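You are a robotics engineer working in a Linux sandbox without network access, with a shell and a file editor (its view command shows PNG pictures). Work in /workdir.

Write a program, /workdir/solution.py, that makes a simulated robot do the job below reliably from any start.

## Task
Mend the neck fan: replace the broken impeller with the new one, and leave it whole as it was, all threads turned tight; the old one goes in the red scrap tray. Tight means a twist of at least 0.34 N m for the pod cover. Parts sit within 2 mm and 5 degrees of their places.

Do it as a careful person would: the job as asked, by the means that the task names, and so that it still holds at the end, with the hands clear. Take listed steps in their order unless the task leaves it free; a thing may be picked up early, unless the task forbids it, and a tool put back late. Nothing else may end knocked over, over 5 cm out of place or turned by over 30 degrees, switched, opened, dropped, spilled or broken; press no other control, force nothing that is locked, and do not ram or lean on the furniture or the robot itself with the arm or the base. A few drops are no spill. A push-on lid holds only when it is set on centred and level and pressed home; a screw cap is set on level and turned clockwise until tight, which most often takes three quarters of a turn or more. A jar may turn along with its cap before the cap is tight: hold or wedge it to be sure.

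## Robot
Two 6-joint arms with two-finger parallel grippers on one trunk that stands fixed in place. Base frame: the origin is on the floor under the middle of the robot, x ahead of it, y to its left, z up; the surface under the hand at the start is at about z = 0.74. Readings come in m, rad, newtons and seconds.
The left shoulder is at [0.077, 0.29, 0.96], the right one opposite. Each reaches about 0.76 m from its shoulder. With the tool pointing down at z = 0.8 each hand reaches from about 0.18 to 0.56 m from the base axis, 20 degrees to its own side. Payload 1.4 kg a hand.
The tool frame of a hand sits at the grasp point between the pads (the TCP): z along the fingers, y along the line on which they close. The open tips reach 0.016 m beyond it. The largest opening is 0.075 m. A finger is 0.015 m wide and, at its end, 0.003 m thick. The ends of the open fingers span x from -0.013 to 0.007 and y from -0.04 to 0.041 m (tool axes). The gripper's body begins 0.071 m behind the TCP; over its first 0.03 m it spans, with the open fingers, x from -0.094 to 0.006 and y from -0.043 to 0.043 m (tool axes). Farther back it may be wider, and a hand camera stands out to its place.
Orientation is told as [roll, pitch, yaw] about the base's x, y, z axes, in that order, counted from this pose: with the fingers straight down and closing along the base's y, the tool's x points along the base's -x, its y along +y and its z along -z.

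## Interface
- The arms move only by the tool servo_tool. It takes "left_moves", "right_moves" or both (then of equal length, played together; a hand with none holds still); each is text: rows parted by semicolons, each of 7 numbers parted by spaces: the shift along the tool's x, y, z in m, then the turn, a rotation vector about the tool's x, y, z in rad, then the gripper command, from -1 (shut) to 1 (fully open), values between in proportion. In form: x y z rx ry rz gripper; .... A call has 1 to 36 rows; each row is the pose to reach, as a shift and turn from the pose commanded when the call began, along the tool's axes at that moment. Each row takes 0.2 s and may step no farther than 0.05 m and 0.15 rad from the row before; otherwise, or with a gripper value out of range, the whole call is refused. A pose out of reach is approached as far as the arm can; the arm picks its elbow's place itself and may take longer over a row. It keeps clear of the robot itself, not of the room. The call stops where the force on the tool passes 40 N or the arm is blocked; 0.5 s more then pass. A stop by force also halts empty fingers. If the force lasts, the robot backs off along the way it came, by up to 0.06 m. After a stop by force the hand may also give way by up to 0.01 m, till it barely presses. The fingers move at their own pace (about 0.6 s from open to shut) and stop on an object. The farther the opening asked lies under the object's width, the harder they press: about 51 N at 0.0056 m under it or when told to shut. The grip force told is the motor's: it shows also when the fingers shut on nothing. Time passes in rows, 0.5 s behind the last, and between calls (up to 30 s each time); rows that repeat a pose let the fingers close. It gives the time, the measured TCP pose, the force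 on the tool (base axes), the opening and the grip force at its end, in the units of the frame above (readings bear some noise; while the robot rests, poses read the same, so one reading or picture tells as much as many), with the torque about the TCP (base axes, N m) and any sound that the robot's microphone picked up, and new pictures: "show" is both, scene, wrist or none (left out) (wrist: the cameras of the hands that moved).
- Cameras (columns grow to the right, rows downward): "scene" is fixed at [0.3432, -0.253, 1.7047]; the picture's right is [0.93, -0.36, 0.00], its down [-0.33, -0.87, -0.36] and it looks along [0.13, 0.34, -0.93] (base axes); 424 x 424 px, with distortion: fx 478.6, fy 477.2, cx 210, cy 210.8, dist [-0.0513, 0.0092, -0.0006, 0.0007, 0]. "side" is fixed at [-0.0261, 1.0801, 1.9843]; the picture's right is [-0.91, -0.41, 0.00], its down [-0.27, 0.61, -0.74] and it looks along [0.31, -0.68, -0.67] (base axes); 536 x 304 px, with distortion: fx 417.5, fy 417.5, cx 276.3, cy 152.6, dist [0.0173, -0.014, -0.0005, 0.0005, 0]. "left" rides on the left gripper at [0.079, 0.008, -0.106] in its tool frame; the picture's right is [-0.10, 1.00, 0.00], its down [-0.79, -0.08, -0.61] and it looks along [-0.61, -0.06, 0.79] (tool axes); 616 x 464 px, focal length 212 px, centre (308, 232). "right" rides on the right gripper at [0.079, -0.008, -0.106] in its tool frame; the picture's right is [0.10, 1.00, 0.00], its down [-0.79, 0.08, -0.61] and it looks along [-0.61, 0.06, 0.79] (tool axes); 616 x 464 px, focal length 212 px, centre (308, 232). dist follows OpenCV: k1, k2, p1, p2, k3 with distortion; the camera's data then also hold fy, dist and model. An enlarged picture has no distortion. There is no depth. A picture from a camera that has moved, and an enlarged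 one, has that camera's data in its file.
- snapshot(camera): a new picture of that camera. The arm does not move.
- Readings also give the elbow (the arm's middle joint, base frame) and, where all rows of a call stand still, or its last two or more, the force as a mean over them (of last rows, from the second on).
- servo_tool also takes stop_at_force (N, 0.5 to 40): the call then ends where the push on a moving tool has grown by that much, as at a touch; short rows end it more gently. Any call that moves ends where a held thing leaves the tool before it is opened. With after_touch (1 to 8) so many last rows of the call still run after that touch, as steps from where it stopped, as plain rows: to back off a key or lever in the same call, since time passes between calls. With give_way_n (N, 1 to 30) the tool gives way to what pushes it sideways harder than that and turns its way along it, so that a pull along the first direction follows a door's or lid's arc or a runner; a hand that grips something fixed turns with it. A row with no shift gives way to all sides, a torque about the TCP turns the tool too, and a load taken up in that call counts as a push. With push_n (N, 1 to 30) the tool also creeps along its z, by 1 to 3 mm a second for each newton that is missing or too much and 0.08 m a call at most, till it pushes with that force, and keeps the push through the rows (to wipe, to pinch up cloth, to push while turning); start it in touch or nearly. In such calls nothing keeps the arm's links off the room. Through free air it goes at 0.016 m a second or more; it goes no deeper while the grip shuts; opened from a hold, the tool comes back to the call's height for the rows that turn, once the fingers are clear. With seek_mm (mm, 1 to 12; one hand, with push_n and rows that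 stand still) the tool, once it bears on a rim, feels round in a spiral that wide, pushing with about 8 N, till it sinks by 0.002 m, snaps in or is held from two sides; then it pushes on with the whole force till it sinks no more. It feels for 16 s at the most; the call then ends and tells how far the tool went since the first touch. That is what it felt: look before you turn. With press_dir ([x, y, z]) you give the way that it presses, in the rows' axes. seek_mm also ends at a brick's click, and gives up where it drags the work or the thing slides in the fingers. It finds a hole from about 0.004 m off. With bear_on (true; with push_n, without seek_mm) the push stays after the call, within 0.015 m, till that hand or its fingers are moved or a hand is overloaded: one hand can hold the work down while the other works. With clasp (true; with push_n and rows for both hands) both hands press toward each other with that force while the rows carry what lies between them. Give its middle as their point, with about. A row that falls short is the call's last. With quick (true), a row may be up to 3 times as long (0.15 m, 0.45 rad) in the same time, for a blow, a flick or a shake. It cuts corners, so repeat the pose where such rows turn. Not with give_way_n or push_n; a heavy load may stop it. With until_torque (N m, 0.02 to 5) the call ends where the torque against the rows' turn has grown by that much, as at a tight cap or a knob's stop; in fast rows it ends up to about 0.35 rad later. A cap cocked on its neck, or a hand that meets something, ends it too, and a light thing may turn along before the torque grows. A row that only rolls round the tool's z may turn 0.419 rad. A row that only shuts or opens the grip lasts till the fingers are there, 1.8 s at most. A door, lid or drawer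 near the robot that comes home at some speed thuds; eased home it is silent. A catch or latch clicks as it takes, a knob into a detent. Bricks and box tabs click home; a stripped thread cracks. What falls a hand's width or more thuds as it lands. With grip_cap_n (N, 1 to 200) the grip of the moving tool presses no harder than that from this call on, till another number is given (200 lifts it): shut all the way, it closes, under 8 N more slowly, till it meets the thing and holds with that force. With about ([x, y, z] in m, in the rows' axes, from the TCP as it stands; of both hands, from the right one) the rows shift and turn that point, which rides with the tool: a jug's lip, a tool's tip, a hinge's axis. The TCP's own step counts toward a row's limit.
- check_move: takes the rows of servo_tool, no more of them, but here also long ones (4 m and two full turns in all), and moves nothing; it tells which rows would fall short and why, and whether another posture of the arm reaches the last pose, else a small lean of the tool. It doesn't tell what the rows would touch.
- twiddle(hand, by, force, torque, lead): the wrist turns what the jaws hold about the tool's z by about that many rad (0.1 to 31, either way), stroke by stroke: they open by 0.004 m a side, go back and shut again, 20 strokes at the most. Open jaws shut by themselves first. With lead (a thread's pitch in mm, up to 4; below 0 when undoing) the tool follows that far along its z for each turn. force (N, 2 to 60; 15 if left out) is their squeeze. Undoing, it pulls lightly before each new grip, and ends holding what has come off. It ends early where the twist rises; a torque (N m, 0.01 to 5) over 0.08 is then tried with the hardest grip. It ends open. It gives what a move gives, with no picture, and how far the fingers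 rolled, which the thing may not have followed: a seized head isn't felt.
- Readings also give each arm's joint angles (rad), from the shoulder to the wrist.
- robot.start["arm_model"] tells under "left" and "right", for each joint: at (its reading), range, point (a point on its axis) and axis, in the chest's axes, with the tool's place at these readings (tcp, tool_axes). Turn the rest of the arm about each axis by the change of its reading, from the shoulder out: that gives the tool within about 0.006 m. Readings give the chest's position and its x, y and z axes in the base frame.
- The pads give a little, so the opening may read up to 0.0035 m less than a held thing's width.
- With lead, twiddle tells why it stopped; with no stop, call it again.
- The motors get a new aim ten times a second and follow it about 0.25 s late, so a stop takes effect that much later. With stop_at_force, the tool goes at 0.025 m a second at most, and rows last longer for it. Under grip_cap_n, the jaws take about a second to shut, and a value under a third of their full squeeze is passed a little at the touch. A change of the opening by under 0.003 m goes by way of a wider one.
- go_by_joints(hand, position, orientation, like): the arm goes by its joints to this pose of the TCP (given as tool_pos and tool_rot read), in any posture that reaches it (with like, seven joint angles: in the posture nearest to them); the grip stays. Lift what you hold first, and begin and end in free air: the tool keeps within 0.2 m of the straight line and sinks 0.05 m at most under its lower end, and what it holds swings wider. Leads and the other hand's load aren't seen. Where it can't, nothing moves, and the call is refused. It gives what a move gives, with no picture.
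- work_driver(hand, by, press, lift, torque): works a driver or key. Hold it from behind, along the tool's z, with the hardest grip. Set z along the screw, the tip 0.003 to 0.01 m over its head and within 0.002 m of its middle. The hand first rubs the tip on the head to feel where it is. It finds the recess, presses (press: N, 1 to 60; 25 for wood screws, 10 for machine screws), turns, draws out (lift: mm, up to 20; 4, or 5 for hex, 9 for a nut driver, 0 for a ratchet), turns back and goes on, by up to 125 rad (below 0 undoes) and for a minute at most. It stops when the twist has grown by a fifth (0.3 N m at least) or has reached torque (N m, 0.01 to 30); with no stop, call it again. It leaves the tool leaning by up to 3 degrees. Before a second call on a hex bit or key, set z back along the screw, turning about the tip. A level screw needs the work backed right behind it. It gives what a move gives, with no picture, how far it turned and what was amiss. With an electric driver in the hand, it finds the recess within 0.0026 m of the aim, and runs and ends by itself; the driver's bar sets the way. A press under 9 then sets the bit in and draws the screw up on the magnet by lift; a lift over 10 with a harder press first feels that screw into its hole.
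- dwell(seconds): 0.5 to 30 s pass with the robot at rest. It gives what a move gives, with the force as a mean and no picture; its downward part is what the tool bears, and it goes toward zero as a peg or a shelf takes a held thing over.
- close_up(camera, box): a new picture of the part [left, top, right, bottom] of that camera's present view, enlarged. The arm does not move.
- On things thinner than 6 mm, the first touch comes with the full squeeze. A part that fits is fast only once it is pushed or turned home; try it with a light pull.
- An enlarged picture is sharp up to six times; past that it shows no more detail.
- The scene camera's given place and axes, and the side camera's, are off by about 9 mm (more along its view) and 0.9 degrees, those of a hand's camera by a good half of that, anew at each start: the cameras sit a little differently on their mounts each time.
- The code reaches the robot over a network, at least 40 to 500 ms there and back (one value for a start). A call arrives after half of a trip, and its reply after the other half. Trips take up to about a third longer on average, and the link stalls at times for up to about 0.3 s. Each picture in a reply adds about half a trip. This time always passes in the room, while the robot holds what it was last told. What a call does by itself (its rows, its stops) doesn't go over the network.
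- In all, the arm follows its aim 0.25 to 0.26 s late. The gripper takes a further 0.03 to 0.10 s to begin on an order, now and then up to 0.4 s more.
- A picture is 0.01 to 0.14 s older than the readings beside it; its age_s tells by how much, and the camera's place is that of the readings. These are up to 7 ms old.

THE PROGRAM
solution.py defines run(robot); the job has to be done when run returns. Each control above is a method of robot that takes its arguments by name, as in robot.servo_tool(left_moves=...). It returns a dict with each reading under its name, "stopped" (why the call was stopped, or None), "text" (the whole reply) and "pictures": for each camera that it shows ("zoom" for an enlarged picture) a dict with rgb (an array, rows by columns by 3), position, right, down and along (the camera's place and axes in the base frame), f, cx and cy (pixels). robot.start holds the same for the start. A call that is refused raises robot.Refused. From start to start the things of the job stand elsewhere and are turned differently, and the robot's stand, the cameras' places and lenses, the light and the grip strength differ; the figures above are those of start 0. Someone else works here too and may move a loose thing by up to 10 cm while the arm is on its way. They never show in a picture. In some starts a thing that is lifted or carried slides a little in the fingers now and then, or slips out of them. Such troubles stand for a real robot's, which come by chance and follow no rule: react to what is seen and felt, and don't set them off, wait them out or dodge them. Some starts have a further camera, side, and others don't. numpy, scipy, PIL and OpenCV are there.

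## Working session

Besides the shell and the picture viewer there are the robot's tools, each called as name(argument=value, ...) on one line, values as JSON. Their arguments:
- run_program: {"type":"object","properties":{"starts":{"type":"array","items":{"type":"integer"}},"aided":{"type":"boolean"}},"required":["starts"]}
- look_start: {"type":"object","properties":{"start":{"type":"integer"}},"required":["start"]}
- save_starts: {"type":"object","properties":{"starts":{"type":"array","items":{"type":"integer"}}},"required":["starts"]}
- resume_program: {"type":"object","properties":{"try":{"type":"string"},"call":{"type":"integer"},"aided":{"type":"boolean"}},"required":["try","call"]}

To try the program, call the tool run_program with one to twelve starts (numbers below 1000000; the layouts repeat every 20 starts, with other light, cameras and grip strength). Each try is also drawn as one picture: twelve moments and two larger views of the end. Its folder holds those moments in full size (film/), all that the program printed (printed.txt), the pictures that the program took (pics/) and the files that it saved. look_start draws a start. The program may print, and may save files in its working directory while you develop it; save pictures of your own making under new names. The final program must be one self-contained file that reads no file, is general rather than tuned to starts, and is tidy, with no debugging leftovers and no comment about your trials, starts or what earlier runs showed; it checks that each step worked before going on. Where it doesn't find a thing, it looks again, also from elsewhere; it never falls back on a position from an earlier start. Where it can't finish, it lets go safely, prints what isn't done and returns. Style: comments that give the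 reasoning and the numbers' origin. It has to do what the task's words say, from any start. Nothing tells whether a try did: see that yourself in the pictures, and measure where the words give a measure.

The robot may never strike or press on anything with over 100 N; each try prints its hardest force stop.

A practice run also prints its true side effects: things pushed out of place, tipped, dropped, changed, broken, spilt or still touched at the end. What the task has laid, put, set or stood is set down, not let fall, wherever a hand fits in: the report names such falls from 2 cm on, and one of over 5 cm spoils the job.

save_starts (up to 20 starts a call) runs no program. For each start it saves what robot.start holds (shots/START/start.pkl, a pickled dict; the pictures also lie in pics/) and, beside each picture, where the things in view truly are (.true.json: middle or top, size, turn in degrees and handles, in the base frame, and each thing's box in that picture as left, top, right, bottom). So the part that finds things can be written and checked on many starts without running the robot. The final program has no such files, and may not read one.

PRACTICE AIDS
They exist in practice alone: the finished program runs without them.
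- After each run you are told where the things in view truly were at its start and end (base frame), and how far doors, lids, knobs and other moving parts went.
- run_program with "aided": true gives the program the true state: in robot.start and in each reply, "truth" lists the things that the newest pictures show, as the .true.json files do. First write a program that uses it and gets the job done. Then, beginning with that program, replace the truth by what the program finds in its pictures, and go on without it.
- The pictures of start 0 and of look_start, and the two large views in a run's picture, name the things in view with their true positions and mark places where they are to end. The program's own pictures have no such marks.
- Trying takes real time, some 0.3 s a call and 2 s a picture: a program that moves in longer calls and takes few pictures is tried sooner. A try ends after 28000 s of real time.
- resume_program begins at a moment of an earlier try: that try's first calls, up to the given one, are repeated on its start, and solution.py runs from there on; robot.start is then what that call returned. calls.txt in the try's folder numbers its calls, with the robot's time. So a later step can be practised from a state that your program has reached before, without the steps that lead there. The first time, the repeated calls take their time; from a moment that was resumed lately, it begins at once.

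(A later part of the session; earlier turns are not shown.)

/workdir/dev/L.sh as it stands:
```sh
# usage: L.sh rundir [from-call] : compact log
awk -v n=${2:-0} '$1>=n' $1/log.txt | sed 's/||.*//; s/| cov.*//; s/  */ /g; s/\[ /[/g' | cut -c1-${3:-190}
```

run_program(starts=[7,12], aided=true)

```text
start 7: the program ran to its end; ended at 439 s after 247 calls; force stops 0; side effects: none; picture: runs/026_start7/film.png
truly, at the start (base frame, m): new impeller middle [0.428, 0.1, 0.752], turned -150.0 degrees; pod cover middle [0.505, 0.023, 0.78], turned -90.0 degrees; broken impeller middle [0.505, 0.023, 0.768], turned -90.0 degrees; red scrap tray top [0.539, -0.163, 0.744], turned -120.0 degrees; neck fan body middle [0.572, 0.085, 0.769], turned -90.0 degrees; pink fan box middle [0.435, -0.326, 0.778], turned -91.0 degrees; red scrap tray middle [0.539, -0.163, 0.755], turned -120.0 degrees; purple fan box middle [0.435, -0.412, 0.778], turned -90.0 degrees; yellow key middle [0.413, 0.475, 0.745], turned -90.0 degrees; scent pad middle [0.553, 0.405, 0.745], turned -90.0 degrees
truly, at the end (base frame, m): new impeller middle [0.428, 0.1, 0.752], turned -150.0 degrees; retaining knob middle [0.434, -0.032, 0.75], turned -89.0 degrees; pod cover middle [0.405, 0.028, 0.752], turned 102.0 degrees; broken impeller middle [0.538, -0.166, 0.756], turned -109.0 degrees; red scrap tray top [0.539, -0.163, 0.744], turned -120.0 degrees; pink fan box middle [0.435, -0.326, 0.778], turned -91.0 degrees; purple fan box middle [0.435, -0.412, 0.778], turned -90.0 degrees; white lead box middle [0.448, -0.491, 0.76], turned -89.0 degrees; strap eye middle [0.406, 0.585, 0.749], turned -90.0 degrees; blue cell middle [0.503, 0.473, 0.754],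 turned -90.0 degrees; scent pad middle [0.553, 0.405, 0.745], turned -90.0 degrees; key board middle [0.503, 0.562, 0.758], turned -90.0 degrees; red scrap tray middle [0.539, -0.163, 0.755], turned -120.0 degrees; fan carton left bottom flap middle [0.4, -0.65, 0.749], turned to 0.0 degrees (shut 90.0, open 0.0); shipping label middle [0.618, -0.44, 0.815], turned -90.0 degrees; fan carton front bottom flap middle [0.397, -0.67, 0.742], turned to 0.0 degrees (shut 90.0, open 0.0)
truly, parts that move: fan carton left bottom flap turns from 90 (shut) to 0 (open) degrees: 0 at the start, 0 to 0 on the way, 0 at the end; fan carton front bottom flap turns from 90 (shut) to 0 (open) degrees: 0 at the start, 0 to 0 on the way, 0 at the end; fan carton left wall turns from 90 (shut) to 0 (open) degrees: 2 at the start, 2 to 2 on the way, 2 at the end
Trying again: the red tray was not found
Trying again: the red tray was not found
Trying again: the red tray was not found
Trying again: the red tray was not found
Trying again: the red tray was not found
Trying again: the red tray was not found
Trying again: the red tray was not found
Trying again: the red tray was not found
Not done: put the broken impeller in the tray
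Not done: put the new impeller on the shaft
Not done: press the knob home
Not done: screw the cover tight
Not done: see that the broken impeller is still in the tray

start 12: the program ran to its end; ended at 435 s after 258 calls; force stops 0; side effects: none; picture: runs/026_start12/film.png
truly, at the start (base frame, m): new impeller middle [0.392, 0.124, 0.752], turned 127.0 degrees; pod cover middle [0.505, 0.073, 0.78], turned -90.0 degrees; broken impeller middle [0.505, 0.073, 0.768], turned -90.0 degrees; red scrap tray top [0.587, -0.11, 0.744], turned -36.0 degrees; pink fan box middle [0.435, -0.276, 0.778], turned -91.0 degrees; neck fan body middle [0.572, 0.135, 0.769], turned -90.0 degrees; purple fan box middle [0.435, -0.362, 0.778], turned -90.0 degrees; red scrap tray middle [0.587, -0.11, 0.755], turned -36.0 degrees; scent pad middle [0.553, 0.455, 0.745], turned -90.0 degrees; yellow key middle [0.413, 0.525, 0.745], turned -90.0 degrees; white lead box middle [0.448, -0.441, 0.76], turned -89.0 degrees; blue cell middle [0.503, 0.523, 0.754], turned -90.0 degrees; scent cap middle [0.618, 0.455, 0.745], turned -90.0 degrees; shipping label middle [0.618, -0.39, 0.815], turned -90.0 degrees
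truly, at the end (base frame, m): new impeller middle [0.392, 0.124, 0.752], turned 127.0 degrees; retaining knob middle [0.461, -0.001, 0.75], turned -92.0 degrees; pod cover middle [0.407, 0.048, 0.752], turned 99.0 degrees; broken impeller middle [0.589, -0.109, 0.756], turned -108.0 degrees; red scrap tray top [0.587, -0.11, 0.744], turned -36.0 degrees; purple fan box middle [0.435, -0.362, 0.778], turned -90.0 degrees; pink fan box middle [0.435, -0.276, 0.778], turned -91.0 degrees; white lead box middle [0.448, -0.441, 0.76], turned -89.0 degrees; yellow key middle [0.413, 0.525, 0.745], turned -90.0 degrees; blue cell middle [0.503, 0.523, 0.754], turned -90.0 degrees; fan carton left bottom flap middle [0.4, -0.6, 0.749], turned to 0.0 degrees (shut 90.0, open 0.0); strap eye middle [0.406, 0.635, 0.749], turned -90.0 degrees; fan carton front bottom flap middle [0.397, -0.62, 0.742], turned to 0.0 degrees (shut 90.0, open 0.0); scent pad middle [0.553, 0.455, 0.745], turned -90.0 degrees; shipping label middle [0.618, -0.39, 0.815], turned -90.0 degrees; key board middle [0.503, 0.612, 0.758], turned -90.0 degrees
truly, parts that move: fan carton left bottom flap turns from 90 (shut) to 0 (open) degrees: 0 at the start, 0 to 0 on the way, 0 at the end; fan carton front bottom flap turns from 90 (shut) to 0 (open) degrees: 0 at the start, 0 to 0 on the way, 0 at the end; fan carton left wall turns from 90 (shut) to 0 (open) degrees: 2 at the start, 2 to 2 on the way, 2 at the end
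Trying again: the red tray was not found
Trying again: the red tray was not found
Trying again: the red tray was not found
Trying again: the red tray was not found
Trying again: the red tray was not found
Trying again: the red tray was not found
Trying again: the red tray was not found
Trying again: the red tray was not found
Not done: put the broken impeller in the tray
Not done: put the new impeller on the shaft
Not done: press the knob home
Not done: screw the cover tight
Not done: see that the broken impeller is still in the tray
```

```bash
cd /workdir; ls; ls runs | tail -5; sh dev/L.sh runs/026_start7 | head -150
```

```text
dev
old
pics
runs
shots
solution.py
src
start0
v
025_start16
025_start7
025_start8
026_start12
026_start7
3 t7 board 0.8297 [0.52 0.07] 0.0
6 t12 mount left [65] [-0.24 -0.32 0.31] [-8.38 2.53 1.28]
7 t12 sight left [50, 35, 12, 31, 31] [0.43 -1.73 -1.27] [-13. -15.08 2.13]
9 t16 sight left [50, 47, 8, 3, 27] [-0.01 0.03 0.16] [0.78 -0.49 -1.11]
11 t19 sight left [50, 26, 5, 19, 26] [-0.03 0.09 -0.16] [-1.18 1.96 0.52]
13 t21 sight left [50, 30, 8, 25, 33] [-0.04 0.06 0.05] [0.07 -0.3 0.16]
17 t31 mount right [69] [-0.17 0.02 -0.23] [1.44 0.11 -7.82]
18 t31 sight right [46, 22, 10, 35, 25] [2.43 -0.29 -1.31] [-7.69 -19.71 5.96]
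20 t35 sight right [50, 2, 10, 34, 25] [-0.13 0.32 0.06] [-0.85 0.47 -0.36]
22 t38 sight right [40, 22, 5, 3, 14] [-0.01 -0.07 -0.26] [2.5 -1.5 0.88]
24 t41 sight right [50, 3, 4, 28, 16] [0.09 -0.03 -0. ] [-1.17 -0.9 -0.01]
27 t44 tag [7.61 0. ]
29 t48 tray 0.82 [0.55 -0.18] 60.0 
31 t51 likely new impeller [(0.46, array([0.44, 0.08])), (0.34, array([0.54, 0.01])), (0.23, array([0.52, -0.39])), (0.22, array([0.64, 0.13]))] 
32 t51 locate new impeller [440.77 86.84 735.58] [58, 35, 6, 9] 0.56 0.0385 
32 t51 CHECKPOINT c0
32 t51 choice cover left 0.0 20.0 -3.9553
35 t63 locate cover [517.6 7.74 768.42] [30, 75] 0.75 -0.0026 
37 t65 locate cover [517.97 8.74 768.58] [35, 74] 0.78 -0.002 
37 t65 hover [2.16 2.35 -0.97]
39 t67 locate cover [517.97 8.6 768.61] [35, 73] 0.77 -0.0027 
39 t67 hover [-0.95 0.06 0.34]
41 t70 locate cover [517.64 7.93 768.74] [38, 74] 0.8 -0.0022 
41 t70 round [0.16 0.61 -0.48]
42 t72 shut 0.0583 | F [1.1 -1.2 1.4] Mz -0.02 w 0.0583 tcp [517.24 11.95 793.79] cmd-read [-0.81 -0.15 1.22]
43 t75 undo -0.09 | F [-7.3 4.9 -0.6] Mz -0.09 w 0.0583 tcp [515.28 6.59 795.93] cmd-read [-1.68 0.83 0.08]
46 t80 locate cover [520.06 8.36 769.78] [39, 76] 0.82 -0.0014 
48 t83 shut 0.0581 | F [6. -1.8 2.1] Mz -0.02 w 0.0581 tcp [518.75 12.08 795.59] cmd-read [0.39 0.03 0.5 ]
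49 t87 undo -0.03 | F [-1. 1.1 1.5] Mz -0.03 w 0.0581 tcp [515.42 6.19 797.05] cmd-read [0.79 1.91 -0.02]
52 t91 locate cover [520.71 8.3 769.99] [37, 77] 0.81 -0.0026 
54 t95 shut 0.0583 | F [2.2 -1.5 1.4] Mz 0.01 w 0.0583 tcp [518.96 11.88 796.19] cmd-read [0.42 0.19 0.18]
55 t98 undo -0.02 | F [-6.1 5.4 0. ] Mz -0.02 w 0.0583 tcp [516.14 6.6 797.02] cmd-read [0.65 1.04 0.24]
57 t100 grasp cover -0.1736 [-0.1 -0.04 -0.06] 115 116 0.83
57 t100 pod [520.84 7.14 770.3 ] [-0.26 -0.42] [0, 0, 8, 20, 31, 13] 0.74 
57 t100 lift 7.3945 | F [0.9 -0.9 -2.7] Mz 0.03 w 0.0583 tcp [515.55 7.21 803.97] cmd-read [0.59 -0.59 3.01]
57 t100 parking cover
57 t100 carry [795. 795. 795. 795. 795. 787. 781. 777.7]
59 t104 spot [0.42 0.01] 0.0018 
60 t104 grasp cover -0.1964 [-0.05 -0.03 -0.11] 118 119 0.85
62 t109 set cover [-0.68 0.32 0.54] | F [0.9 -0.4 3.6] Mz -0.02 w 0.0583 tcp [413.5 13.74 766.88] cmd-read [0. 0. 0.]
64 t112 CHECKPOINT c1
64 t112 choice knob right 0.0 24.0 3.7613
67 t123 pod [519.16 9.22 766.58] [0.02 -0.3 ] [39, 27, 22, 46, 17, 16] 0.9 
69 t125 pod [518.93 10. 766.44] [0. -0.32] [39, 26, 24, 44, 20, 15] 0.86 
69 t125 hover [1.1 0.04 -2.38]
71 t128 pod [518.82 10.08 767.7 ] [0.02 -0.4 ] [39, 28, 24, 42, 19, 15] 0.84 
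71 t128 hover [-0.08 1.13 2.27]
73 t130 pod [518.61 10.41 766.59] [-0.02 -0.37] [39, 27, 25, 41, 19, 16] 0.87 
73 t130 hover [-1.49 -0.05 -0.62]
75 t132 pod [518.55 10.31 766.98] [0.02 -0.36] [39, 28, 25, 42, 19, 15] 0.85 
75 t132 hover [-0.25 0.87 1.95]
77 t134 pod [518.68 10.54 767.35] [0.03 -0.39] [39, 28, 25, 43, 20, 16] 0.86 
77 t134 hover [0.38 1.3 2.41]
79 t136 pod [518.48 10.54 767. ] [-0.03 -0.45] [39, 28, 24, 45, 20, 16] 0.88 
79 t136 hover [-0.44 -0.31 0.29]
81 t139 pod [518.84 10.22 766.48] [-0.06 -0.47] [40, 27, 24, 41, 20, 16] 0.85 
81 t139 round [0.54 0.41 1.22]
82 t141 shut 0.0119 | F [-3.4 -1.7 1.8] Mz 0.03 w 0.0119 tcp [516.51 9.38 797.97] cmd-read [-0.06 -1.31 -0.47]
85 t149 hold [-2.7 6.4 22. ] | F [-2.7 6.4 22. ] Mz -0.04 w 0.0 tcp [516.39 116.97 804.98] cmd-read [0. 0. 0.]
86 t152 ! heard: pop
86 t152 pull heard: pop | F [1.3 0.6 -1.7] Mz 0.02 w 0.0119 tcp [516.44 9.1 807.79] cmd-read [0. -0. 0.]
91 t162 parking knob
91 t162 carry [787. 787. 787. 787. 787. 787. 782. 782.]
93 t165 spot [0.45 -0.05] 0.0 
94 t165 grasp knob 0.4792 [0.07 0.01 -0.11] 64 66 0.79
96 t170 set knob [-0.35 0.58 -0.93] | F [-2.8 -0.7 3. ] Mz -0.03 w 0.0119 tcp [444.34 -46.95 771.64] cmd-read [0. 0. 0.]
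98 t173 CHECKPOINT c2
100 t177 tray 0.8386 [0.55 -0.18] 60.0 
100 t177 choice broken impeller right 0.0 24.0 3.7613
102 t182 pod [519.06 9.73 766.78] [0.03 -0.37] [39, 27, 23, 42, 20, 16] 0.85 
104 t184 pod [518.54 10.08 766.44] [-0.03 -0.33] [40, 27, 25, 42, 19, 15] 0.84 
104 t184 hover [-1.71 1.46 -0.53]
106 t187 pod [518.27 11.03 766.93] [0. -0.38] [40, 27, 25, 40, 18, 16] 0.83 
106 t187 hover [-0.01 1.6 2.72]
108 t189 pod [518.25 11.14 767.09] [0.04 -0.39] [39, 25, 24, 41, 19, 16] 0.83 
108 t189 hover [-0.45 0.3 0.59]
110 t191 pod [518.13 11.12 766.58] [0.01 -0.43] [38, 21, 22, 33, 18, 16] 0.77 
110 t191 round [0.14 -0.41 1.42]
111 t194 shut 0.0394 | F [0.5 -0.4 1.1] Mz 0.03 w 0.0394 tcp [515.58 9.76 789.06] cmd-read [0.59 -1.33 0.21]
112 t196 carry [785. 785. 785. 785. 785. 785. 781. 777. 777. 777. 777. 777. 777. 777. 777.]
114 t201 under 0.5482 [3. 3.] 60.0 
115 t201 grasp broken impeller 0.0135 [-0.38 -0.13 0.76] 150 148 0.86
117 t206 set broken impeller [-0.55 1.61 -3.07] | F [-7. -2.1 1.6] Mz 0.01 w 0.0394 tcp [546.03 -183.01 774.66] cmd-read [0. 0. 0.]
121 t213 tray 0.3404 [0.55 -0.18] 60.0 
123 t215 tray 0.4191 [0.55 -0.19] 60.0 
125 t219 tray 0.2503 [0.55 -0.18] 60.0 
127 t223 tray 0.3246 [0.54 -0.18] 60.0 
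129 t226 tray 0.1999 [0.55 -0.18] 60.0 
131 t229 tray 0.216 [0.56 -0.18] 60.0 
133 t234 tray 0.3615 [0.54 -0.19] 60.0 
134 t234 TROUBLE the red tray was not found cov:405,28,752 y102 t0 knob:434,-32,750 y-89 t0 old:538,-166,756 y-109 t0 new:428,100,752 y-150 t0 tray:539,-163,755 y-120 t0
137 t242 tray 0.3289 [0.55 -0.18] 60.0 
139 t244 tray 0.4213 [0.55 -0.19] 60.0 
141 t248 tray 0.2508 [0.55 -0.18] 60.0 
143 t252 tray 0.327 [0.54 -0.18] 60.0 
145 t255 tray 0.2041 [0.55 -0.18] 60.0 
147 t258 tray 0.2437 [0.56 -0.18] 60.0 
149 t263 tray 0.3797 [0.55 -0.19] 60.0 
150 t263 TROUBLE the red tray was not found cov:405,28,752 y102 t0 knob:434,-32,750 y-89 t0 old:538,-166,756 y-109 t0 new:428,100,752 y-150 t0 tray:539,-163,755 y-120 t0
153 t270 tray 0.3243 [0.55 -0.18] 60.0 
155 t273 tray 0.4259 [0.55 -0.19] 60.0 
157 t276 tray 0.2351 [0.55 -0.18] 60.0 
159 t280 tray 0.3151 [0.54 -0.18] 60.0 
161 t284 tray 0.2119 [0.55 -0.18] 60.0 
163 t287 tray 0.2332 [0.56 -0.18] 60.0 
165 t291 tray 0.369 [0.55 -0.19] 60.0 
166 t291 TROUBLE the red tray was not found cov:405,28,752 y102 t0 knob:434,-32,750 y-89 t0 old:538,-166,756 y-109 t0 new:428,100,752 y-150 t0 tray:539,-163,755 y-120 t0
169 t299 tray 0.3298 [0.55 -0.18] 60.0 
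171 t302 tray 0.4243 [0.55 -0.19] 60.0 
173 t305 tray 0.2458 [0.55 -0.18] 60.0 
175 t309 tray 0.3123 [0.54 -0.18] 60.0 
177 t312 tray 0.2056 [0.55 -0.18] 60.0 
179 t316 tray 0.2353 [0.56 -0.18] 60.0 
181 t320 tray 0.3672 [0.55 -0.19] 60.0 
182 t320 TROUBLE the red tray was not found cov:405,28,752 y102 t0 knob:434,-32,750 y-89 t0 old:538,-166,756 y-109 t0 new:428,100,752 y-150 t0 tray:539,-163,755 y-120 t0
185 t328 tray 0.3393 [0.55 -0.18] 60.0 
187 t330 tray 0.4209 [0.55 -0.18] 60.0 
189 t334 tray 0.2411 [0.55 -0.18] 60.0 
191 t338 tray 0.3221 [0.54 -0.18] 60.0 
193 t341 tray 0.2003 [0.55 -0.18] 60.0 
195 t344 tray 0.2275 [0.56 -0.18] 60.0 
197 t349 tray 0.3707 [0.55 -0.19] 60.0 
198 t349 TROUBLE the red tray was not found cov:405,28,752 y102 t0 knob:434,-32,750 y-89 t0 old:538,-166,756 y-109 t0 new:428,100,752 y-150 t0 tray:539,-163,755 y-120 t0
201 t357 tray 0.3222 [0.55 -0.18] 60.0 
203 t359 tray 0.4275 [0.55 -0.19] 60.0 
205 t363 tray 0.2471 [0.55 -0.18] 60.0 
207 t367 tray 0.3228 [0.54 -0.18] 60.0 
209 t370 tray 0.2003 [0.55 -0.18] 60.0 
211 t373 tray 0.2214 [0.56 -0.18] 60.0 
213 t378 tray 0.359 [0.55 -0.19] 60.0 
214 t378 TROUBLE the red tray was not found cov:405,28,752 y102 t0 knob:434,-32,750 y-89 t0 old:538,-166,756 y-109 t0 new:428,100,752 y-150 t0 tray:539,-163,755 y-120 t0
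217 t386 tray 0.3287 [0.55 -0.18] 60.0 
219 t388 tray 0.4215 [0.55 -0.18] 60.0 
221 t391 tray 0.238 [0.55 -0.18] 60.0 
223 t395 tray 0.3267 [0.54 -0.18] 60.0 
225 t398 tray 0.2018 [0.55 -0.18] 60.0 
227 t402 tray 0.2248 [0.56 -0.18] 60.0 
229 t406 tray 0.368 [0.55 -0.19] 60.0 
230 t406 TROUBLE the red tray was not found cov:405,28,752 y102 t0 knob:434,-32,750 y-89 t0 old:538,-166,756 y-109 t0 new:428,100,752 y-150 t0 tray:539,-163,755 y-120 t0
233 t414 tray 0.3266 [0.55 -0.18] 60.0 
235 t417 tray 0.421 [0.55 -0.18] 60.0 
237 t420 tray 0.2402 [0.55 -0.18] 60.0 
239 t424 tray 0.316 [0.54 -0.18] 60.0 
241 t427 tray 0.1977 [0.55 -0.18] 60.0 
243 t430 tray 0.2287 [0.56 -0.18] 60.0 
245 t435 tray 0.3697 [0.54 -0.18] 60.0 
246 t435 TROUBLE the red tray was not found cov:405,28,752 y102 t0 knob:434,-32,750 y-89 t0 old:538,-166,756 y-109 t0 new:428,100,752 y-150 t0 tray:539,-163,755 y-120 t0
```

```bash
cd /workdir; wc -l src/*; cat src/40_job.py
```

```text
   87 src/10_math.py
  179 src/20_view.py
  201 src/25_models.py
  107 src/27_plan.py
  228 src/30_arm.py
  732 src/40_job.py
 1534 total


# ---------------------------------------------------------------- the parts

class Part:
    """A round part. Its axes have their origin in the middle of its underside.

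    seat is that origin's height in the pod's axes. The fingertips' corner takes the part depth under
    its top and back before its axis, with the fingers open by opening, and squeezes with force."""

    def __init__(self, name, marks, radius, height, seat, depth, back, opening, force):
        self.name, self.marks, self.radius, self.height, self.seat = name, marks, radius * MM, height * MM, seat * MM
        self.depth, self.back, self.opening, self.force = depth * MM, back * MM, opening * MM, force
        self.place = None  # where it was last seen or left
        self.fitted = False  # whether it is on the pod

    def tool(self, place, yaw, lean):
        """The tool pose that grips the part where it stands upright."""
        return upright(*place, yaw) @ hand_at(-self.back, 0, self.height - self.depth, 0, lean)

    def solid(self, matrix):
        return apply(matrix, np.r_[ring(self.radius, 0, 24).points, ring(self.radius, self.height, 24).points])


# Leaning the fingers outward lengthens the reach and gives the camera a good view into the pod,
# but it lowers the camera; so the first lean that serves is taken.
LEANS = np.array([20, 24, 28, 32, 14, 36, 8, 40]) * DEG
TRAVEL = 0.85  # the empty hand crosses over the fan boxes with its middle this high
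# How far a thing may be from where it is thought to be: three turns, then three shifts.
STANDING = spread(0.5 * DEG, 0.5 * DEG, 1e-4, 5 * MM, 5 * MM, 2 * MM)
ON_SHAFT = spread(1 * DEG, 1 * DEG, 1e-4, 0.5 * MM, 0.5 * MM, 4 * MM)
SLID = spread(0.5 * DEG, 2 * DEG, 1e-4, 2 * MM, 0.5 * MM, 2 * MM)  # the pads fix only what lies across them
UNMOVED = spread(0.1 * DEG, 0.1 * DEG, 1e-4, 0.1 * MM, 0.1 * MM, 0.1 * MM)
GOOD = 0.55  # share of a thing's marks that must lie on edges: true fits have 0.6 to 0.95
# The thread runs at 0.1 N m, stiffens to 0.42 N m over its last 30 degrees and then stops dead. The wrist's
# friction adds up to 0.1 N m to the reading, so this one is only reached at the stop, well over the 0.34 asked.
TIGHT = 0.68
PITCH = 4 * MM


class Job:
    def __init__(self, robot):
        self.robot = robot
        self.arms = [Arm(robot, "right"), Arm(robot, "left")]
        # The knob stands only 8 mm proud of the impeller, and the impeller 9 mm proud of the pod's neck.
        self.cover = Part("cover", cover_marks, 30, 24, 0, depth=15, back=5, opening=75, force=40)
        self.knob = Part("knob", knob_marks, 6.5, 21, -1, depth=7, back=3, opening=18, force=35)
        self.old = Part("broken impeller", impeller_marks, 20, 24, -12, depth=7, back=3, opening=52, force=15)
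        self.new = Part("new impeller", impeller_marks, 20, 24, -12, depth=7.5, back=3, opening=52, force=15)
        self.parts = [self.cover, self.knob, self.old, self.new]
        self.fan = self.pod = self.other_pod = self.tray = None
        self.shown = self.bare = np.zeros(GRID.shape[:2], bool)  # cells that any view has shown, and shown bare

    # ------------------------------------------------------------ getting to know the bench

    def park(self, arm):
        if not arm.parked:
            arm.travel(hand_at(0.26, 1.2 * arm.foot[1], 0.94, 0, 10 * DEG), TRAVEL)
            arm.parked = True

    def use(self, arm):
        """Only one hand is at the fan at a time, but for holding it down."""
        for other in self.arms:
            if other is not arm:
                self.park(other)
        return arm

    def vantage(self, arm, place, height, yaw, least_lean=0):
        """A pose from which the camera, so high over the bench, has this place above the fingertips in its view."""
        for lean in np.arange(least_lean, 41 * DEG, 5 * DEG):
            tool = hand_at(0, 0, 0, yaw, lean)
            away = height * np.tan(lean + 18 * DEG)
            eye = np.array([place[0] - away * np.cos(yaw), place[1] - away * np.sin(yaw), BENCH + height])
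            tool = shift(*(eye - (tool @ arm.mount)[:3, 3])) @ tool
            if arm.reaches(tool):
                return tool
        return None

    def find_fan(self):
        """Finds the fan's board roughly; its axes are from then on the frame in which both arms are measured."""
        def views():
            yield View(self.robot.snapshot(camera="scene")["pictures"]["scene"])
            for y in (0.05, -0.1, 0.2):
                for arm in self.arms:
                    tool = self.vantage(arm, (0.5, y), 0.36, arm.heading((0.5, y)) / 2)
                    if tool is not None:
                        self.use(arm).travel(tool, TRAVEL)
                        yield arm.look()

        for arm in self.arms:
            self.park(arm)
        for view in views():
            score, self.fan = search_board(view)
            note("board", score, self.fan[:2, 3], yaw_of(self.fan))
            if score > 0.4:  # the board scores 0.6 to 0.9 in full view, other things 0.2 at most
                return
        raise Trouble("the neck fan was not found")

    def sight_board(self, arm):
        """Measures the hand's true pose by the board, and learns the arm's errors from it."""
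        view = arm.look()
        tool, doubt = arm.expect()
        start, reaches = None, (15, 8, 5, 3, 2)
        if len(arm.sightings) == 0:
            score, seeming = search_board(view)
            start, reaches = gap(tool, self.fan @ inv(seeming) @ tool), (25, 15) + reaches
        fit = Fit(lambda x: inv(tool @ nudge(x) @ arm.mount) @ self.fan, 2 * doubt, board_finder(view), reaches, start)
        note("sight", arm.side, fit.hits, fit.x[:3] / DEG, fit.x[3:] / MM, draw=(view, fit))
        if sum(fit.hits) < 70 or fit.hits[4] < 10:
            return False
        arm.white = view.white
        arm.learn(tool @ nudge(fit.x), fit.information)
        view.camera = tool @ nudge(fit.x) @ arm.mount
        self.free_cells(view)
        return True

    def calibrate(self, arm):
        """Finds how the camera sits on the hand, and then the arm's errors from several views of the board."""
        middle = apply(self.fan, (0.03, 0, 0))
        heading, seated = arm.heading(middle), False
        for height, part, lean in ((0.27, 0.3, 5), (0.2, 1, 25), (0.2, -0.3, 12), (0.17, 0.4, 18),
                                   (0.3, 0, 0), (0.24, 0.7, 15), (0.22, 0, 20)):
            tool = self.vantage(arm, middle, height, part * heading, lean * DEG)
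            if tool is None:
                continue
            self.use(arm).travel(tool, TRAVEL)
            if not seated:
                arm.white = arm.look().white
                view = arm.look(arm.tool[:3, 3], 0.048)
                view.hidden[:] = 0
                fit = fit_mount(view, arm.mount, arm.width)
                note("mount", arm.side, fit.hits, fit.x[:3] / DEG, fit.x[3:] / MM, draw=(view, fit))
                seated = fit.hits[0] >= 45
                if not seated:
                    continue
                arm.mount = inv(fit.pose)
            self.sight_board(arm)
            if len(arm.sightings) == 4:
                return
        if len(arm.sightings) < 2:
            raise Trouble("the %s hand's camera could not make out the fan's board" % arm.side)

    def lookouts(self, middle):
        """Wide views of the bench from above, first of this place and then of those round it."""
        for x, y in ((0, 0), (0.12, 0), (0, 0.15), (0, -0.13), (-0.08, 0), (0.1, 0.2), (0.1, -0.15)):
            place = middle[:2] + np.array([x, y])
            for arm in sorted(self.arms, key=lambda arm: norm(arm.foot - place) - 0.1 * (not arm.parked)):
                tool = self.vantage(arm, place, 0.32, arm.heading(place) / 2)
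                if tool is not None:
                    arm.grip = 1.0
                    self.use(arm).travel(tool, TRAVEL)
                    view = arm.look()
                    self.free_cells(view)
                    yield arm, view
                    break

    def find_tag(self):
        """The pod to mend is the one on whose side of the band the red NG tag sticks."""
        x, y = np.mgrid[-0.015:0.015:0.001, -0.015:0.015:0.001]
        patches = [apply(self.fan, np.c_[x.ravel() + TAG_X, y.ravel() + side * POD_Y, np.full(x.size, 0.775)])
                   for side in (-1, 1)]
        for arm, _ in self.lookouts(apply(self.fan, (TAG_X, 0, 0))):
            view = arm.look(np.mean(patches, axis=(0, 1)), 0.1)
            reds = [sample(view.scarlet, view.pixels(apply(inv(view.camera), patch))).mean() for patch in patches]
            note("tag", np.array(reds) * 100, draw=(view,))
            if max(reds) > 0.03 and max(reds) > 3 * min(reds):  # the tag's red covers about a tenth of its patch
                side = -1 if reds[0] > reds[1] else 1
                self.pod, self.other_pod = (apply(self.fan, (0, y * POD_Y, SHOULDER)) for y in (side, -side))
                return
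        raise Trouble("the NG tag was not found")

    def find_tray(self):
        for _, view in self.lookouts(self.pod + (0.05, -0.15, 0) if self.tray is None else self.tray[:3, 3]):
            score, tray = search_tray(view)
            note("tray", score, tray[:2, 3], yaw_of(tray) / DEG, draw=(view,))
            if score > 0.55:  # 0.7 to 0.9 in full view
                self.tray = tray
                return view
        raise Trouble("the red tray was not found")

    def ground(self, x, y):
        """The height on which a part stands here."""
        if self.tray is not None and (np.abs(apply(inv(self.tray), (x, y, 0))[:2]) < TRAY_SIZE / 2).all():
            return TRAY_FLOOR
        return BOARD_TOP if fan_outlines(*apply(inv(self.fan), (x, y, 0))[:2])[0] < 0 else BENCH

    def search(self, part):
        """Looks over the bench until it has seen the part standing upright."""
        for arm, view in self.lookouts(self.pod + (-0.05, -0.06, 0) if part.place is None else part.place):
            places = likely_places(view, part.marks, self.ground)
            note("likely", part.name, [(round(float(score), 2), place[:2].round(3)) for score, place in places[:4]], draw=(view,))
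            for score, place in places[:4]:
                found = self.locate(arm, part, place) if score > 0.25 else None
                if found is not None and abs(found[2] - self.ground(*found[:2])) < 6 * MM:
                    part.place = np.r_[found[:2], self.ground(*found[:2])]
                    return
        raise Trouble("the %s was not found" % part.name)

    # ------------------------------------------------------------ room to move

    def free_cells(self, view):
        """The cells that this view shows bare, or that it hides and an earlier one showed bare."""
        bare, shown = from_above(view, bare_bench(view), BENCH)
        self.shown, self.bare = self.shown | shown, self.bare | (bare > 0.5)
        return np.where(shown, bare > 0.5, self.bare)

    def relief(self, but):
        """The height of whatever stands on each cell, but for one part."""
        board, band, _ = fan_outlines(*np.moveaxis(apply(inv(self.fan), on_level(0)), -1, 0)[:2])
        heights = np.select([band < 0.014, board < 0], [BAND_TOP, BOARD_TOP], BENCH)
        if self.tray is not None:
            heights[(np.abs(apply(inv(self.tray), on_level(0))[..., :2]) < TRAY_SIZE / 2).all(-1)] = TRAY_RIM
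        discs = [(self.pod, 0.034, SHOULDER + SHAFT_TOP), (self.other_pod, 0.034, FAN_TOP)]
        discs += [(part.place, part.radius, part.place[2] + part.height)
                  for part in self.parts if part is not but and part.place is not None]
        for middle, radius, top in discs:
            heights = np.maximum(heights, top * (norm(GRID - middle[:2], axis=2) < radius))
        # What has never been seen bare, and is too wide (60 mm) to be the strip behind something, counts as a box.
        unknown = ndimage.binary_opening(self.shown & ~self.bare & (heights == BENCH), np.ones((20, 20)))
        return np.where(unknown, BOX_TOP, heights)

    def parking(self, arm, free):
        """The free spot near the pod where the arm can stand its part with most room for the fingers."""
        room = ndimage.distance_transform_edt(free & (self.relief(arm.held) == BENCH)) * CELL - arm.held.radius
        cost = np.where(room > 0.012, norm(GRID - self.pod[:2], axis=2) + 6 * np.maximum(0, 0.028 - room)
                        + 0.3 * norm(GRID - arm.foot, axis=2), np.inf)
        note("parking", arm.held.name, plan=(free, cost))
        for index in np.argsort(cost, axis=None)[:6000:40]:
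            cell = np.unravel_index(index, cost.shape)
            spot = np.r_[GRID[cell], BENCH]
            tool = self.holding(arm, spot, arm.heading(spot))
            if np.isfinite(cost[cell]) and arm.reaches(tool, raised(tool, 0.06)):
                return spot
        raise Trouble("there is no free spot for the %s" % arm.held.name)

    def swing(self, arm, lean):
        """The first and last yaw of the longest stroke, up to 80 degrees, in which the arm can turn the cover."""
        ends = []
        for way in (-1, 1):
            yaw = arm.heading(self.pod)
            for _ in range(8):
                if not arm.reaches(raised(self.cover.tool(self.pod, yaw + way * 5 * DEG, lean), 0.03)):
                    break
                yaw += way * 5 * DEG
            ends.append(yaw)
        return ends

    def choose(self, part, goals=(), arms=None):
        """The arm, yaw and lean with which to take a part where it is and to stand it at the goals, or None."""
        def serves(arm, lean, place, yaw):
            tool = part.tool(place, yaw, lean)
            return arm.reaches(tool, raised(tool, TRAVEL - tool[2, 3]))

        heights = ndimage.maximum_filter(self.relief(part), 3)
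        hand, choices = hand_points(part.opening), []
        for arm in arms or self.arms:
            for rank, lean in enumerate(LEANS):
                if not all(serves(arm, lean, goal, arm.heading(goal)) for goal in goals):
                    continue
                cost = rank + 5 * max(norm(arm.foot - place[:2]) for place in (part.place, *goals))
                if part is self.cover:
                    cost -= np.ptp(self.swing(arm, lean)) / (12 * DEG)
                for yaw in np.arange(-75, 76, 15) * DEG * (not part.fitted):
                    points = apply(part.tool(part.place, arm.heading(part.place) + yaw, lean), hand)
                    crowding = np.maximum(0, heights[cells_at(points)] - points[:, 2]).sum() * (not part.fitted)
                    choices.append((cost + abs(yaw) / (20 * DEG) + crowding / MM, arm, arm.heading(part.place) + yaw, lean))
        for cost, arm, yaw, lean in sorted(choices, key=lambda choice: choice[0]):
            if serves(arm, lean, part.place, yaw):
                note("choice", part.name, arm.side, (yaw - arm.heading(part.place)) / DEG, lean / DEG, cost, relief=heights)
< truncated lines 277-421 >
...he %s is held up on its way" % arm.held.name)

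    def look_under(self, arm, place):
        """Carries the held part over a place, and takes a wide view of what lies there."""
        self.carry(arm, np.r_[place[:2], TRAY_RIM + 0.012], arm.heading(place))
        view = arm.look()
        view.hide(arm.held.solid(arm.tool @ arm.grasp))
        return view

    def set_down(self, arm, place):
        """Stands the held part, which is over this place, on the level ground there and takes the hand away."""
        part, yaw = arm.held, arm.heading(place)
        self.look_at_hand(arm)
        arm.go(self.holding(arm, place + 4 * MM * UP, yaw), 5 * MM)
        arm.press(2, rows=7)
        part.place = np.r_[(arm.tool @ arm.grasp)[:2, 3], place[2]]
        note("set", part.name, ((arm.tool @ arm.grasp)[:3, 3] - place) / MM, arm=arm)
        arm.open(max(part.opening, 2 * part.radius + 0.012))
        arm.go(raised(arm.tool, part.depth + 0.012), 5 * MM)

    def put_aside(self, arm):
        """Stands the held part on a spot that is still bare when the hand gets there."""
        free = self.bare
        for _ in range(5):
            spot = self.parking(arm, free)
            view = self.look_under(arm, spot)
            free = self.free_cells(view)
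            taken = (~free[norm(GRID - spot[:2], axis=2) < arm.held.radius + 0.01]).mean()
            note("spot", spot[:2], taken, draw=(view,))
            if taken < 0.1:
                self.set_down(arm, spot)
                return
        raise Trouble("there is no free spot for the %s" % arm.held.name)

    def fetch(self, part, goal):
        """Takes up a loose part with an arm that can bring it to the goal; returns that arm and its lean."""
        for _ in range(6):
            direct = self.choose(part, [goal])
            choice = direct or self.choose(part)
            if choice is None:
                raise Trouble("the %s is out of reach" % part.name)
            if not self.grip(part, *choice):
                self.search(part)
                continue
            arm, _, lean = choice
            arm.go(raised(arm.tool, 0.012), 4 * MM)
            if direct:
                return arm, lean
            self.put_aside(arm)  # nearer to the pod, where the other arm can take it
        raise Trouble("the %s could not be picked up" % part.name)

    def aim_at_pod(self, arm, yaw, height, tolerance):
        """Centres the held part over the pod, with its underside at this height in the pod's axes."""
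        def wanted():
            self.see_pod(arm)
            return self.holding(arm, self.pod + height * UP, yaw)

        part = arm.held
        self.carry(arm, self.pod + 0.038 * UP, yaw)  # so high, the camera sees it clear of the impeller's blades
        if not self.look_at_hand(arm):
            raise Trouble("the %s has turned in the fingers" % part.name)
        depth = part.height - apply(inv(arm.grasp), TIP)[2]
        note("depth", depth / MM)
        if abs(depth - part.depth) > 4 * MM:
            raise Trouble("the %s has slid in the fingers" % part.name)
        return self.hover(arm, wanted(), wanted, tolerance)

    def onto_shaft(self, arm):
        """Threads the held part 4 mm onto the shaft. Its hole catches the tip from about 1 mm off."""
        for _ in range(5):
            goal = self.aim_at_pod(arm, arm.heading(self.pod), SHAFT_TOP + 2.5 * MM, 0.6 * MM)
            self.sink(arm, goal, 6.5 * MM, 2.5 * MM)
            self.see_pod(arm)
            note("onto", ((arm.tool @ arm.grasp)[:3, 3] - self.pod - SHAFT_TOP * UP) / MM, arm=arm)
            if self.over_pod(arm) < SHAFT_TOP - 1.5 * MM:
                return
            arm.go(raised(goal, 0.01), 4 * MM)
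        raise Trouble("the %s does not go onto the shaft" % arm.held.name)

    def twist(self, arm, angle, pitch, middle):
        """Screws the hand about the upright through this place, in rows of up to 7 degrees."""
        axis, start = shift(middle[0], middle[1], 0), arm.true_pose(arm.solve(arm.command, arm.joints)[0])[0]
        angles = np.linspace(0, angle, int(abs(angle) / (7 * DEG)) + 2)[1:]
        arm.move([axis @ upright(0, 0, pitch * angle / (2 * np.pi), angle) @ inv(axis) @ start for angle in angles],
                 free=arm.held is None)

    def regrip(self, arm, back, yaw, lean):
        """Lets go of the cover on the pod, turns back and takes it again at this yaw."""
        cover = self.cover
        arm.open()
        self.twist(arm, back, 0, cover.place)
        if not self.measure(arm, cover):
            raise Trouble("the cover is not level on the pod")
        arm.go(cover.tool(cover.place, yaw, lean), 3 * MM)
        if not self.close_on(arm, cover, yaw):
            raise Trouble("the cover could not be gripped again")

    def hold_down(self, arm):
        """Bears with shut fingers on the other pod's near edge, leaning away from the hand that works."""
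        toward = (self.pod - self.other_pod) / norm(self.pod - self.other_pod)
        x, y, _ = self.other_pod + 0.018 * toward
        arm.grip = -1.0
        for aside in (16 * DEG, 26 * DEG):
            away = shift(x, y, FAN_TOP + 6 * MM) @ pose(turn(aside * np.cross(toward, UP)))
            tools = (away @ hand_at(0, 0, 0, arm.heading((x, y)), lean) for lean in LEANS)
            tool = next((tool for tool in tools if arm.reaches(tool, raised(tool, 0.04))), None)
            if tool is None:
                continue
            arm.travel(shift(*(0.012 * UP - 0.04 * toward)) @ tool, TRAVEL)
            arm.move(line(arm.tool, raised(tool, 0.006), 0.01) + [tool])
            if norm(gap(arm.tool, tool)[3:]) < 6 * MM:
                arm.press(20, rows=8, bear_on=True)
                note("hold", arm.force, arm=arm)
                if arm.force[2] > 12:
                    return
        raise Trouble("the fan could not be held down")

    # ------------------------------------------------------------ the steps

    def get_ready(self):
        self.find_fan()
        for arm in self.arms[::-1]:
            self.calibrate(arm)
        self.find_tag()
        for part in (self.cover, self.knob, self.old):
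            part.place, part.fitted = self.pod + part.seat * UP, True
        self.find_tray()
        self.search(self.new)

    def take_cover_off(self):
        cover = self.cover
        if not cover.fitted:
            return
        arm, _, lean = self.choose(cover) or self.out_of_reach(cover)
        first, last = self.swing(arm, lean)
        if not self.grip(cover, arm, first, lean):
            raise Trouble("the cover was not found on the pod")
        for turned in np.arange(1, 500 * DEG / (last - first)) * (last - first):
            self.twist(arm, last - first, PITCH, cover.place)
            note("undo", arm.twist, arm=arm)
            if turned > 200 * DEG and self.lifts_off(arm):  # the thread lets go after about 160 degrees
                cover.fitted = False
                self.put_aside(arm)
                return
            self.regrip(arm, first - last, first, lean)
        raise Trouble("the cover does not come off")

    def lifts_off(self, arm):
        """Tries the cover with a short lift: it is free if the pod's neck comes into sight under it."""
        start = arm.tool
        arm.move(line(start, raised(start, 0.01), 2 * MM), free=False)
        try:
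            self.see_pod(arm)
            note("lift", self.over_pod(arm) / MM, arm=arm)
            if self.over_pod(arm) > NECK_TOP + 1.5 * MM:
                return True
        except Trouble:
            pass
        arm.move(line(arm.tool, start, 2 * MM), free=False)
        return False

    def take_knob_off(self):
        """The knob sits so fast that it would lift the whole fan, so the other hand holds the fan down."""
        knob = self.knob
        if not knob.fitted:
            return
        arm, holder = self.arms if self.pod[1] < self.other_pod[1] else self.arms[::-1]
        self.grip(knob, *(self.choose(knob, arms=[arm]) or self.out_of_reach(knob)))
        self.hold_down(holder)
        start = arm.tool
        arm.move(line(start, raised(start, 0.014), 1.5 * MM))
        note("pull", arm.sounds, arm=arm)
        if "pop" not in arm.sounds:
            arm.go(start, 2 * MM)
            raise Trouble("the knob does not come off")
        knob.fitted = False
        arm.go(raised(arm.tool, 0.01), 4 * MM)
        self.park(holder)
        self.put_aside(arm)

    def scrap_old(self):
        old = self.old
        for _ in range(3):
            view = self.find_tray()
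            if not old.fitted and holds_tan(view, self.tray):
                return
            goal = apply(self.tray, TRAY_FLOOR * UP)
            if old.fitted:
                choice = self.choose(old, [goal]) or self.choose(old) or self.out_of_reach(old)
                self.grip(old, *choice)
                arm, old.fitted = choice[0], False
                arm.go(raised(arm.tool, 0.025), 3 * MM)
            else:
                arm, _ = self.fetch(old, goal)
            self.into_tray(arm)
        raise Trouble("the broken impeller is not in the tray")

    def into_tray(self, arm):
        """Follows the tray, should it be moved, until the held part is seen over its middle."""
        for _ in range(5):
            goal = apply(self.tray, TRAY_FLOOR * UP)
            view = self.look_under(arm, goal)
            score, tray = search_tray(view)
            note("under", score, (tray[:2, 3] - goal[:2]) / MM, yaw_of(tray) / DEG, draw=(view,))
            if score < 0.2:  # the hand hides up to two thirds of it
                break
            self.tray = tray
            if norm(tray[:2, 3] - goal[:2]) < 0.012:
                self.set_down(arm, goal)
                return
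        raise Trouble("the tray is no longer where it was")

    def fit_new(self):
        new = self.new
        if not new.fitted:
            arm, _ = self.fetch(new, self.pod)
            self.onto_shaft(arm)
            # The fingertips must stay over the neck, or they would catch in it on opening; the rest it slides alone.
            room = apply(arm.tool, TIP)[2] - (self.pod[2] + NECK_TOP + 3.5 * MM)
            arm.move(line(arm.tool, raised(arm.tool, -min(room, self.over_pod(arm) - new.seat - MM)), 3 * MM), free=False)
            self.see_pod(arm)
            note("in", self.over_pod(arm) / MM, arm=arm)
            if self.over_pod(arm) > SHAFT_TOP - 8 * MM:
                raise Trouble("the new impeller sticks on the shaft")
            arm.open(new.opening)
            new.place, new.fitted = self.pod + new.seat * UP, True
            arm.go(raised(arm.tool, 0.02), 5 * MM)
            height = self.height_on_shaft(arm, new, impeller_top_marks)
            if height is None or height > 5 * MM:  # the knob pushes it down the last millimetres
                raise Trouble("the new impeller is not on its seat")

    def fit_knob(self):
        knob = self.knob
        arm, _ = self.fetch(knob, self.pod)
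        self.onto_shaft(arm)
        for force in (5, 10, 15, 22):  # it mostly snaps home at the first
            if "snap" not in arm.sounds:
                arm.press(force, rows=6)
                note("press", force, self.over_pod(arm) / MM, arm=arm)
        if "snap" not in arm.sounds:
            raise Trouble("the knob does not snap home")
        arm.open(17 * MM)  # wider fingers could catch in the impeller
        knob.place, knob.fitted = self.pod + knob.seat * UP, True
        arm.go(raised(arm.tool, 0.02), 5 * MM)
        self.height_on_shaft(arm, knob, knob_top_marks)

    def put_cover_on(self):
        cover = self.cover
        if cover.fitted:
            arm, _, lean = self.choose(cover) or self.out_of_reach(cover)
            first, last = self.swing(arm, lean)
            if not self.grip(cover, arm, last, lean):
                raise Trouble("the cover is not level on the pod")
        else:
            arm, lean = self.fetch(cover, self.pod)
            first, last = self.swing(arm, lean)
            self.sink(arm, self.aim_at_pod(arm, last, NECK_TOP + 3.5 * MM, 0.7 * MM), 3.5 * MM)
            arm.press(3)
            note("on neck", ((arm.tool @ arm.grasp)[:3, 3] - self.pod) / MM, tilt_of(arm.tool @ arm.grasp) / DEG, arm=arm)
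            cover.place, cover.fitted = self.pod, True
        yaw, turned, step = last, 0, 10 * DEG
        while arm.twist < TIGHT:
            if turned > 400 * DEG:  # it is tight after about 100
                raise Trouble("the cover does not tighten")
            if yaw - step < first:
                self.regrip(arm, last - yaw, last, lean)
                yaw = last
            self.twist(arm, -step, PITCH, cover.place)
            yaw, turned = yaw - step, turned + step
            if arm.twist > 0.18:  # against the stop, each degree adds 0.1 N m
                step = 3 * DEG
            note("tw", round(turned / DEG), arm.twist)
        arm.open()
        arm.go(raised(arm.tool, 0.025), 5 * MM)
        place = self.locate(arm, cover, self.pod)
        note("cover seat", place is not None and (place - self.pod) / MM)
        if place is None or place[2] - self.pod[2] > 3.5 * MM:
            raise Trouble("the cover is not down on its seat")

    @staticmethod
    def out_of_reach(part):
        raise Trouble("the %s is out of reach" % part.name)

    def free_hands(self):
        """After a mishap: leaves a fitted part on the pod, stands a loose one on the bench, and lifts the hands."""
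        for arm in self.arms:
            if arm.held and arm.held.fitted:
                arm.open(arm.held.opening)
        for arm in sorted(self.arms, key=lambda arm: arm.held is not None):
            if arm.held:
                self.put_aside(arm)
            self.park(arm)


def run(robot):
    job = Job(robot)
    job.robot = job.arms[0].robot = job.arms[1].robot = Counter(robot)  # note(
    steps = [("find the fan, the tray and the new impeller", job.get_ready),
             ("unscrew the pod's cover", job.take_cover_off),
             ("pull the knob off", job.take_knob_off),
             ("put the broken impeller in the tray", job.scrap_old),
             ("put the new impeller on the shaft", job.fit_new),
             ("press the knob home", job.fit_knob),
             ("screw the cover tight", job.put_cover_on),
             ("see that the broken impeller is still in the tray", job.scrap_old)]
    mishaps = 0
    while steps and mishaps < 8:
        try:
            job.free_hands() if mishaps else None
            steps[0][1]()
            steps.pop(0)
            save('c%d' % (7 - len(steps)), job)  # note(
        except Trouble as trouble:
            print("Trying again:", trouble)
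            note("TROUBLE", trouble, tt(job.robot.snapshot(camera="scene")))
            mishaps += 1
    job.free_hands()
    for words, _ in steps:
        print("Not done:", words)
```

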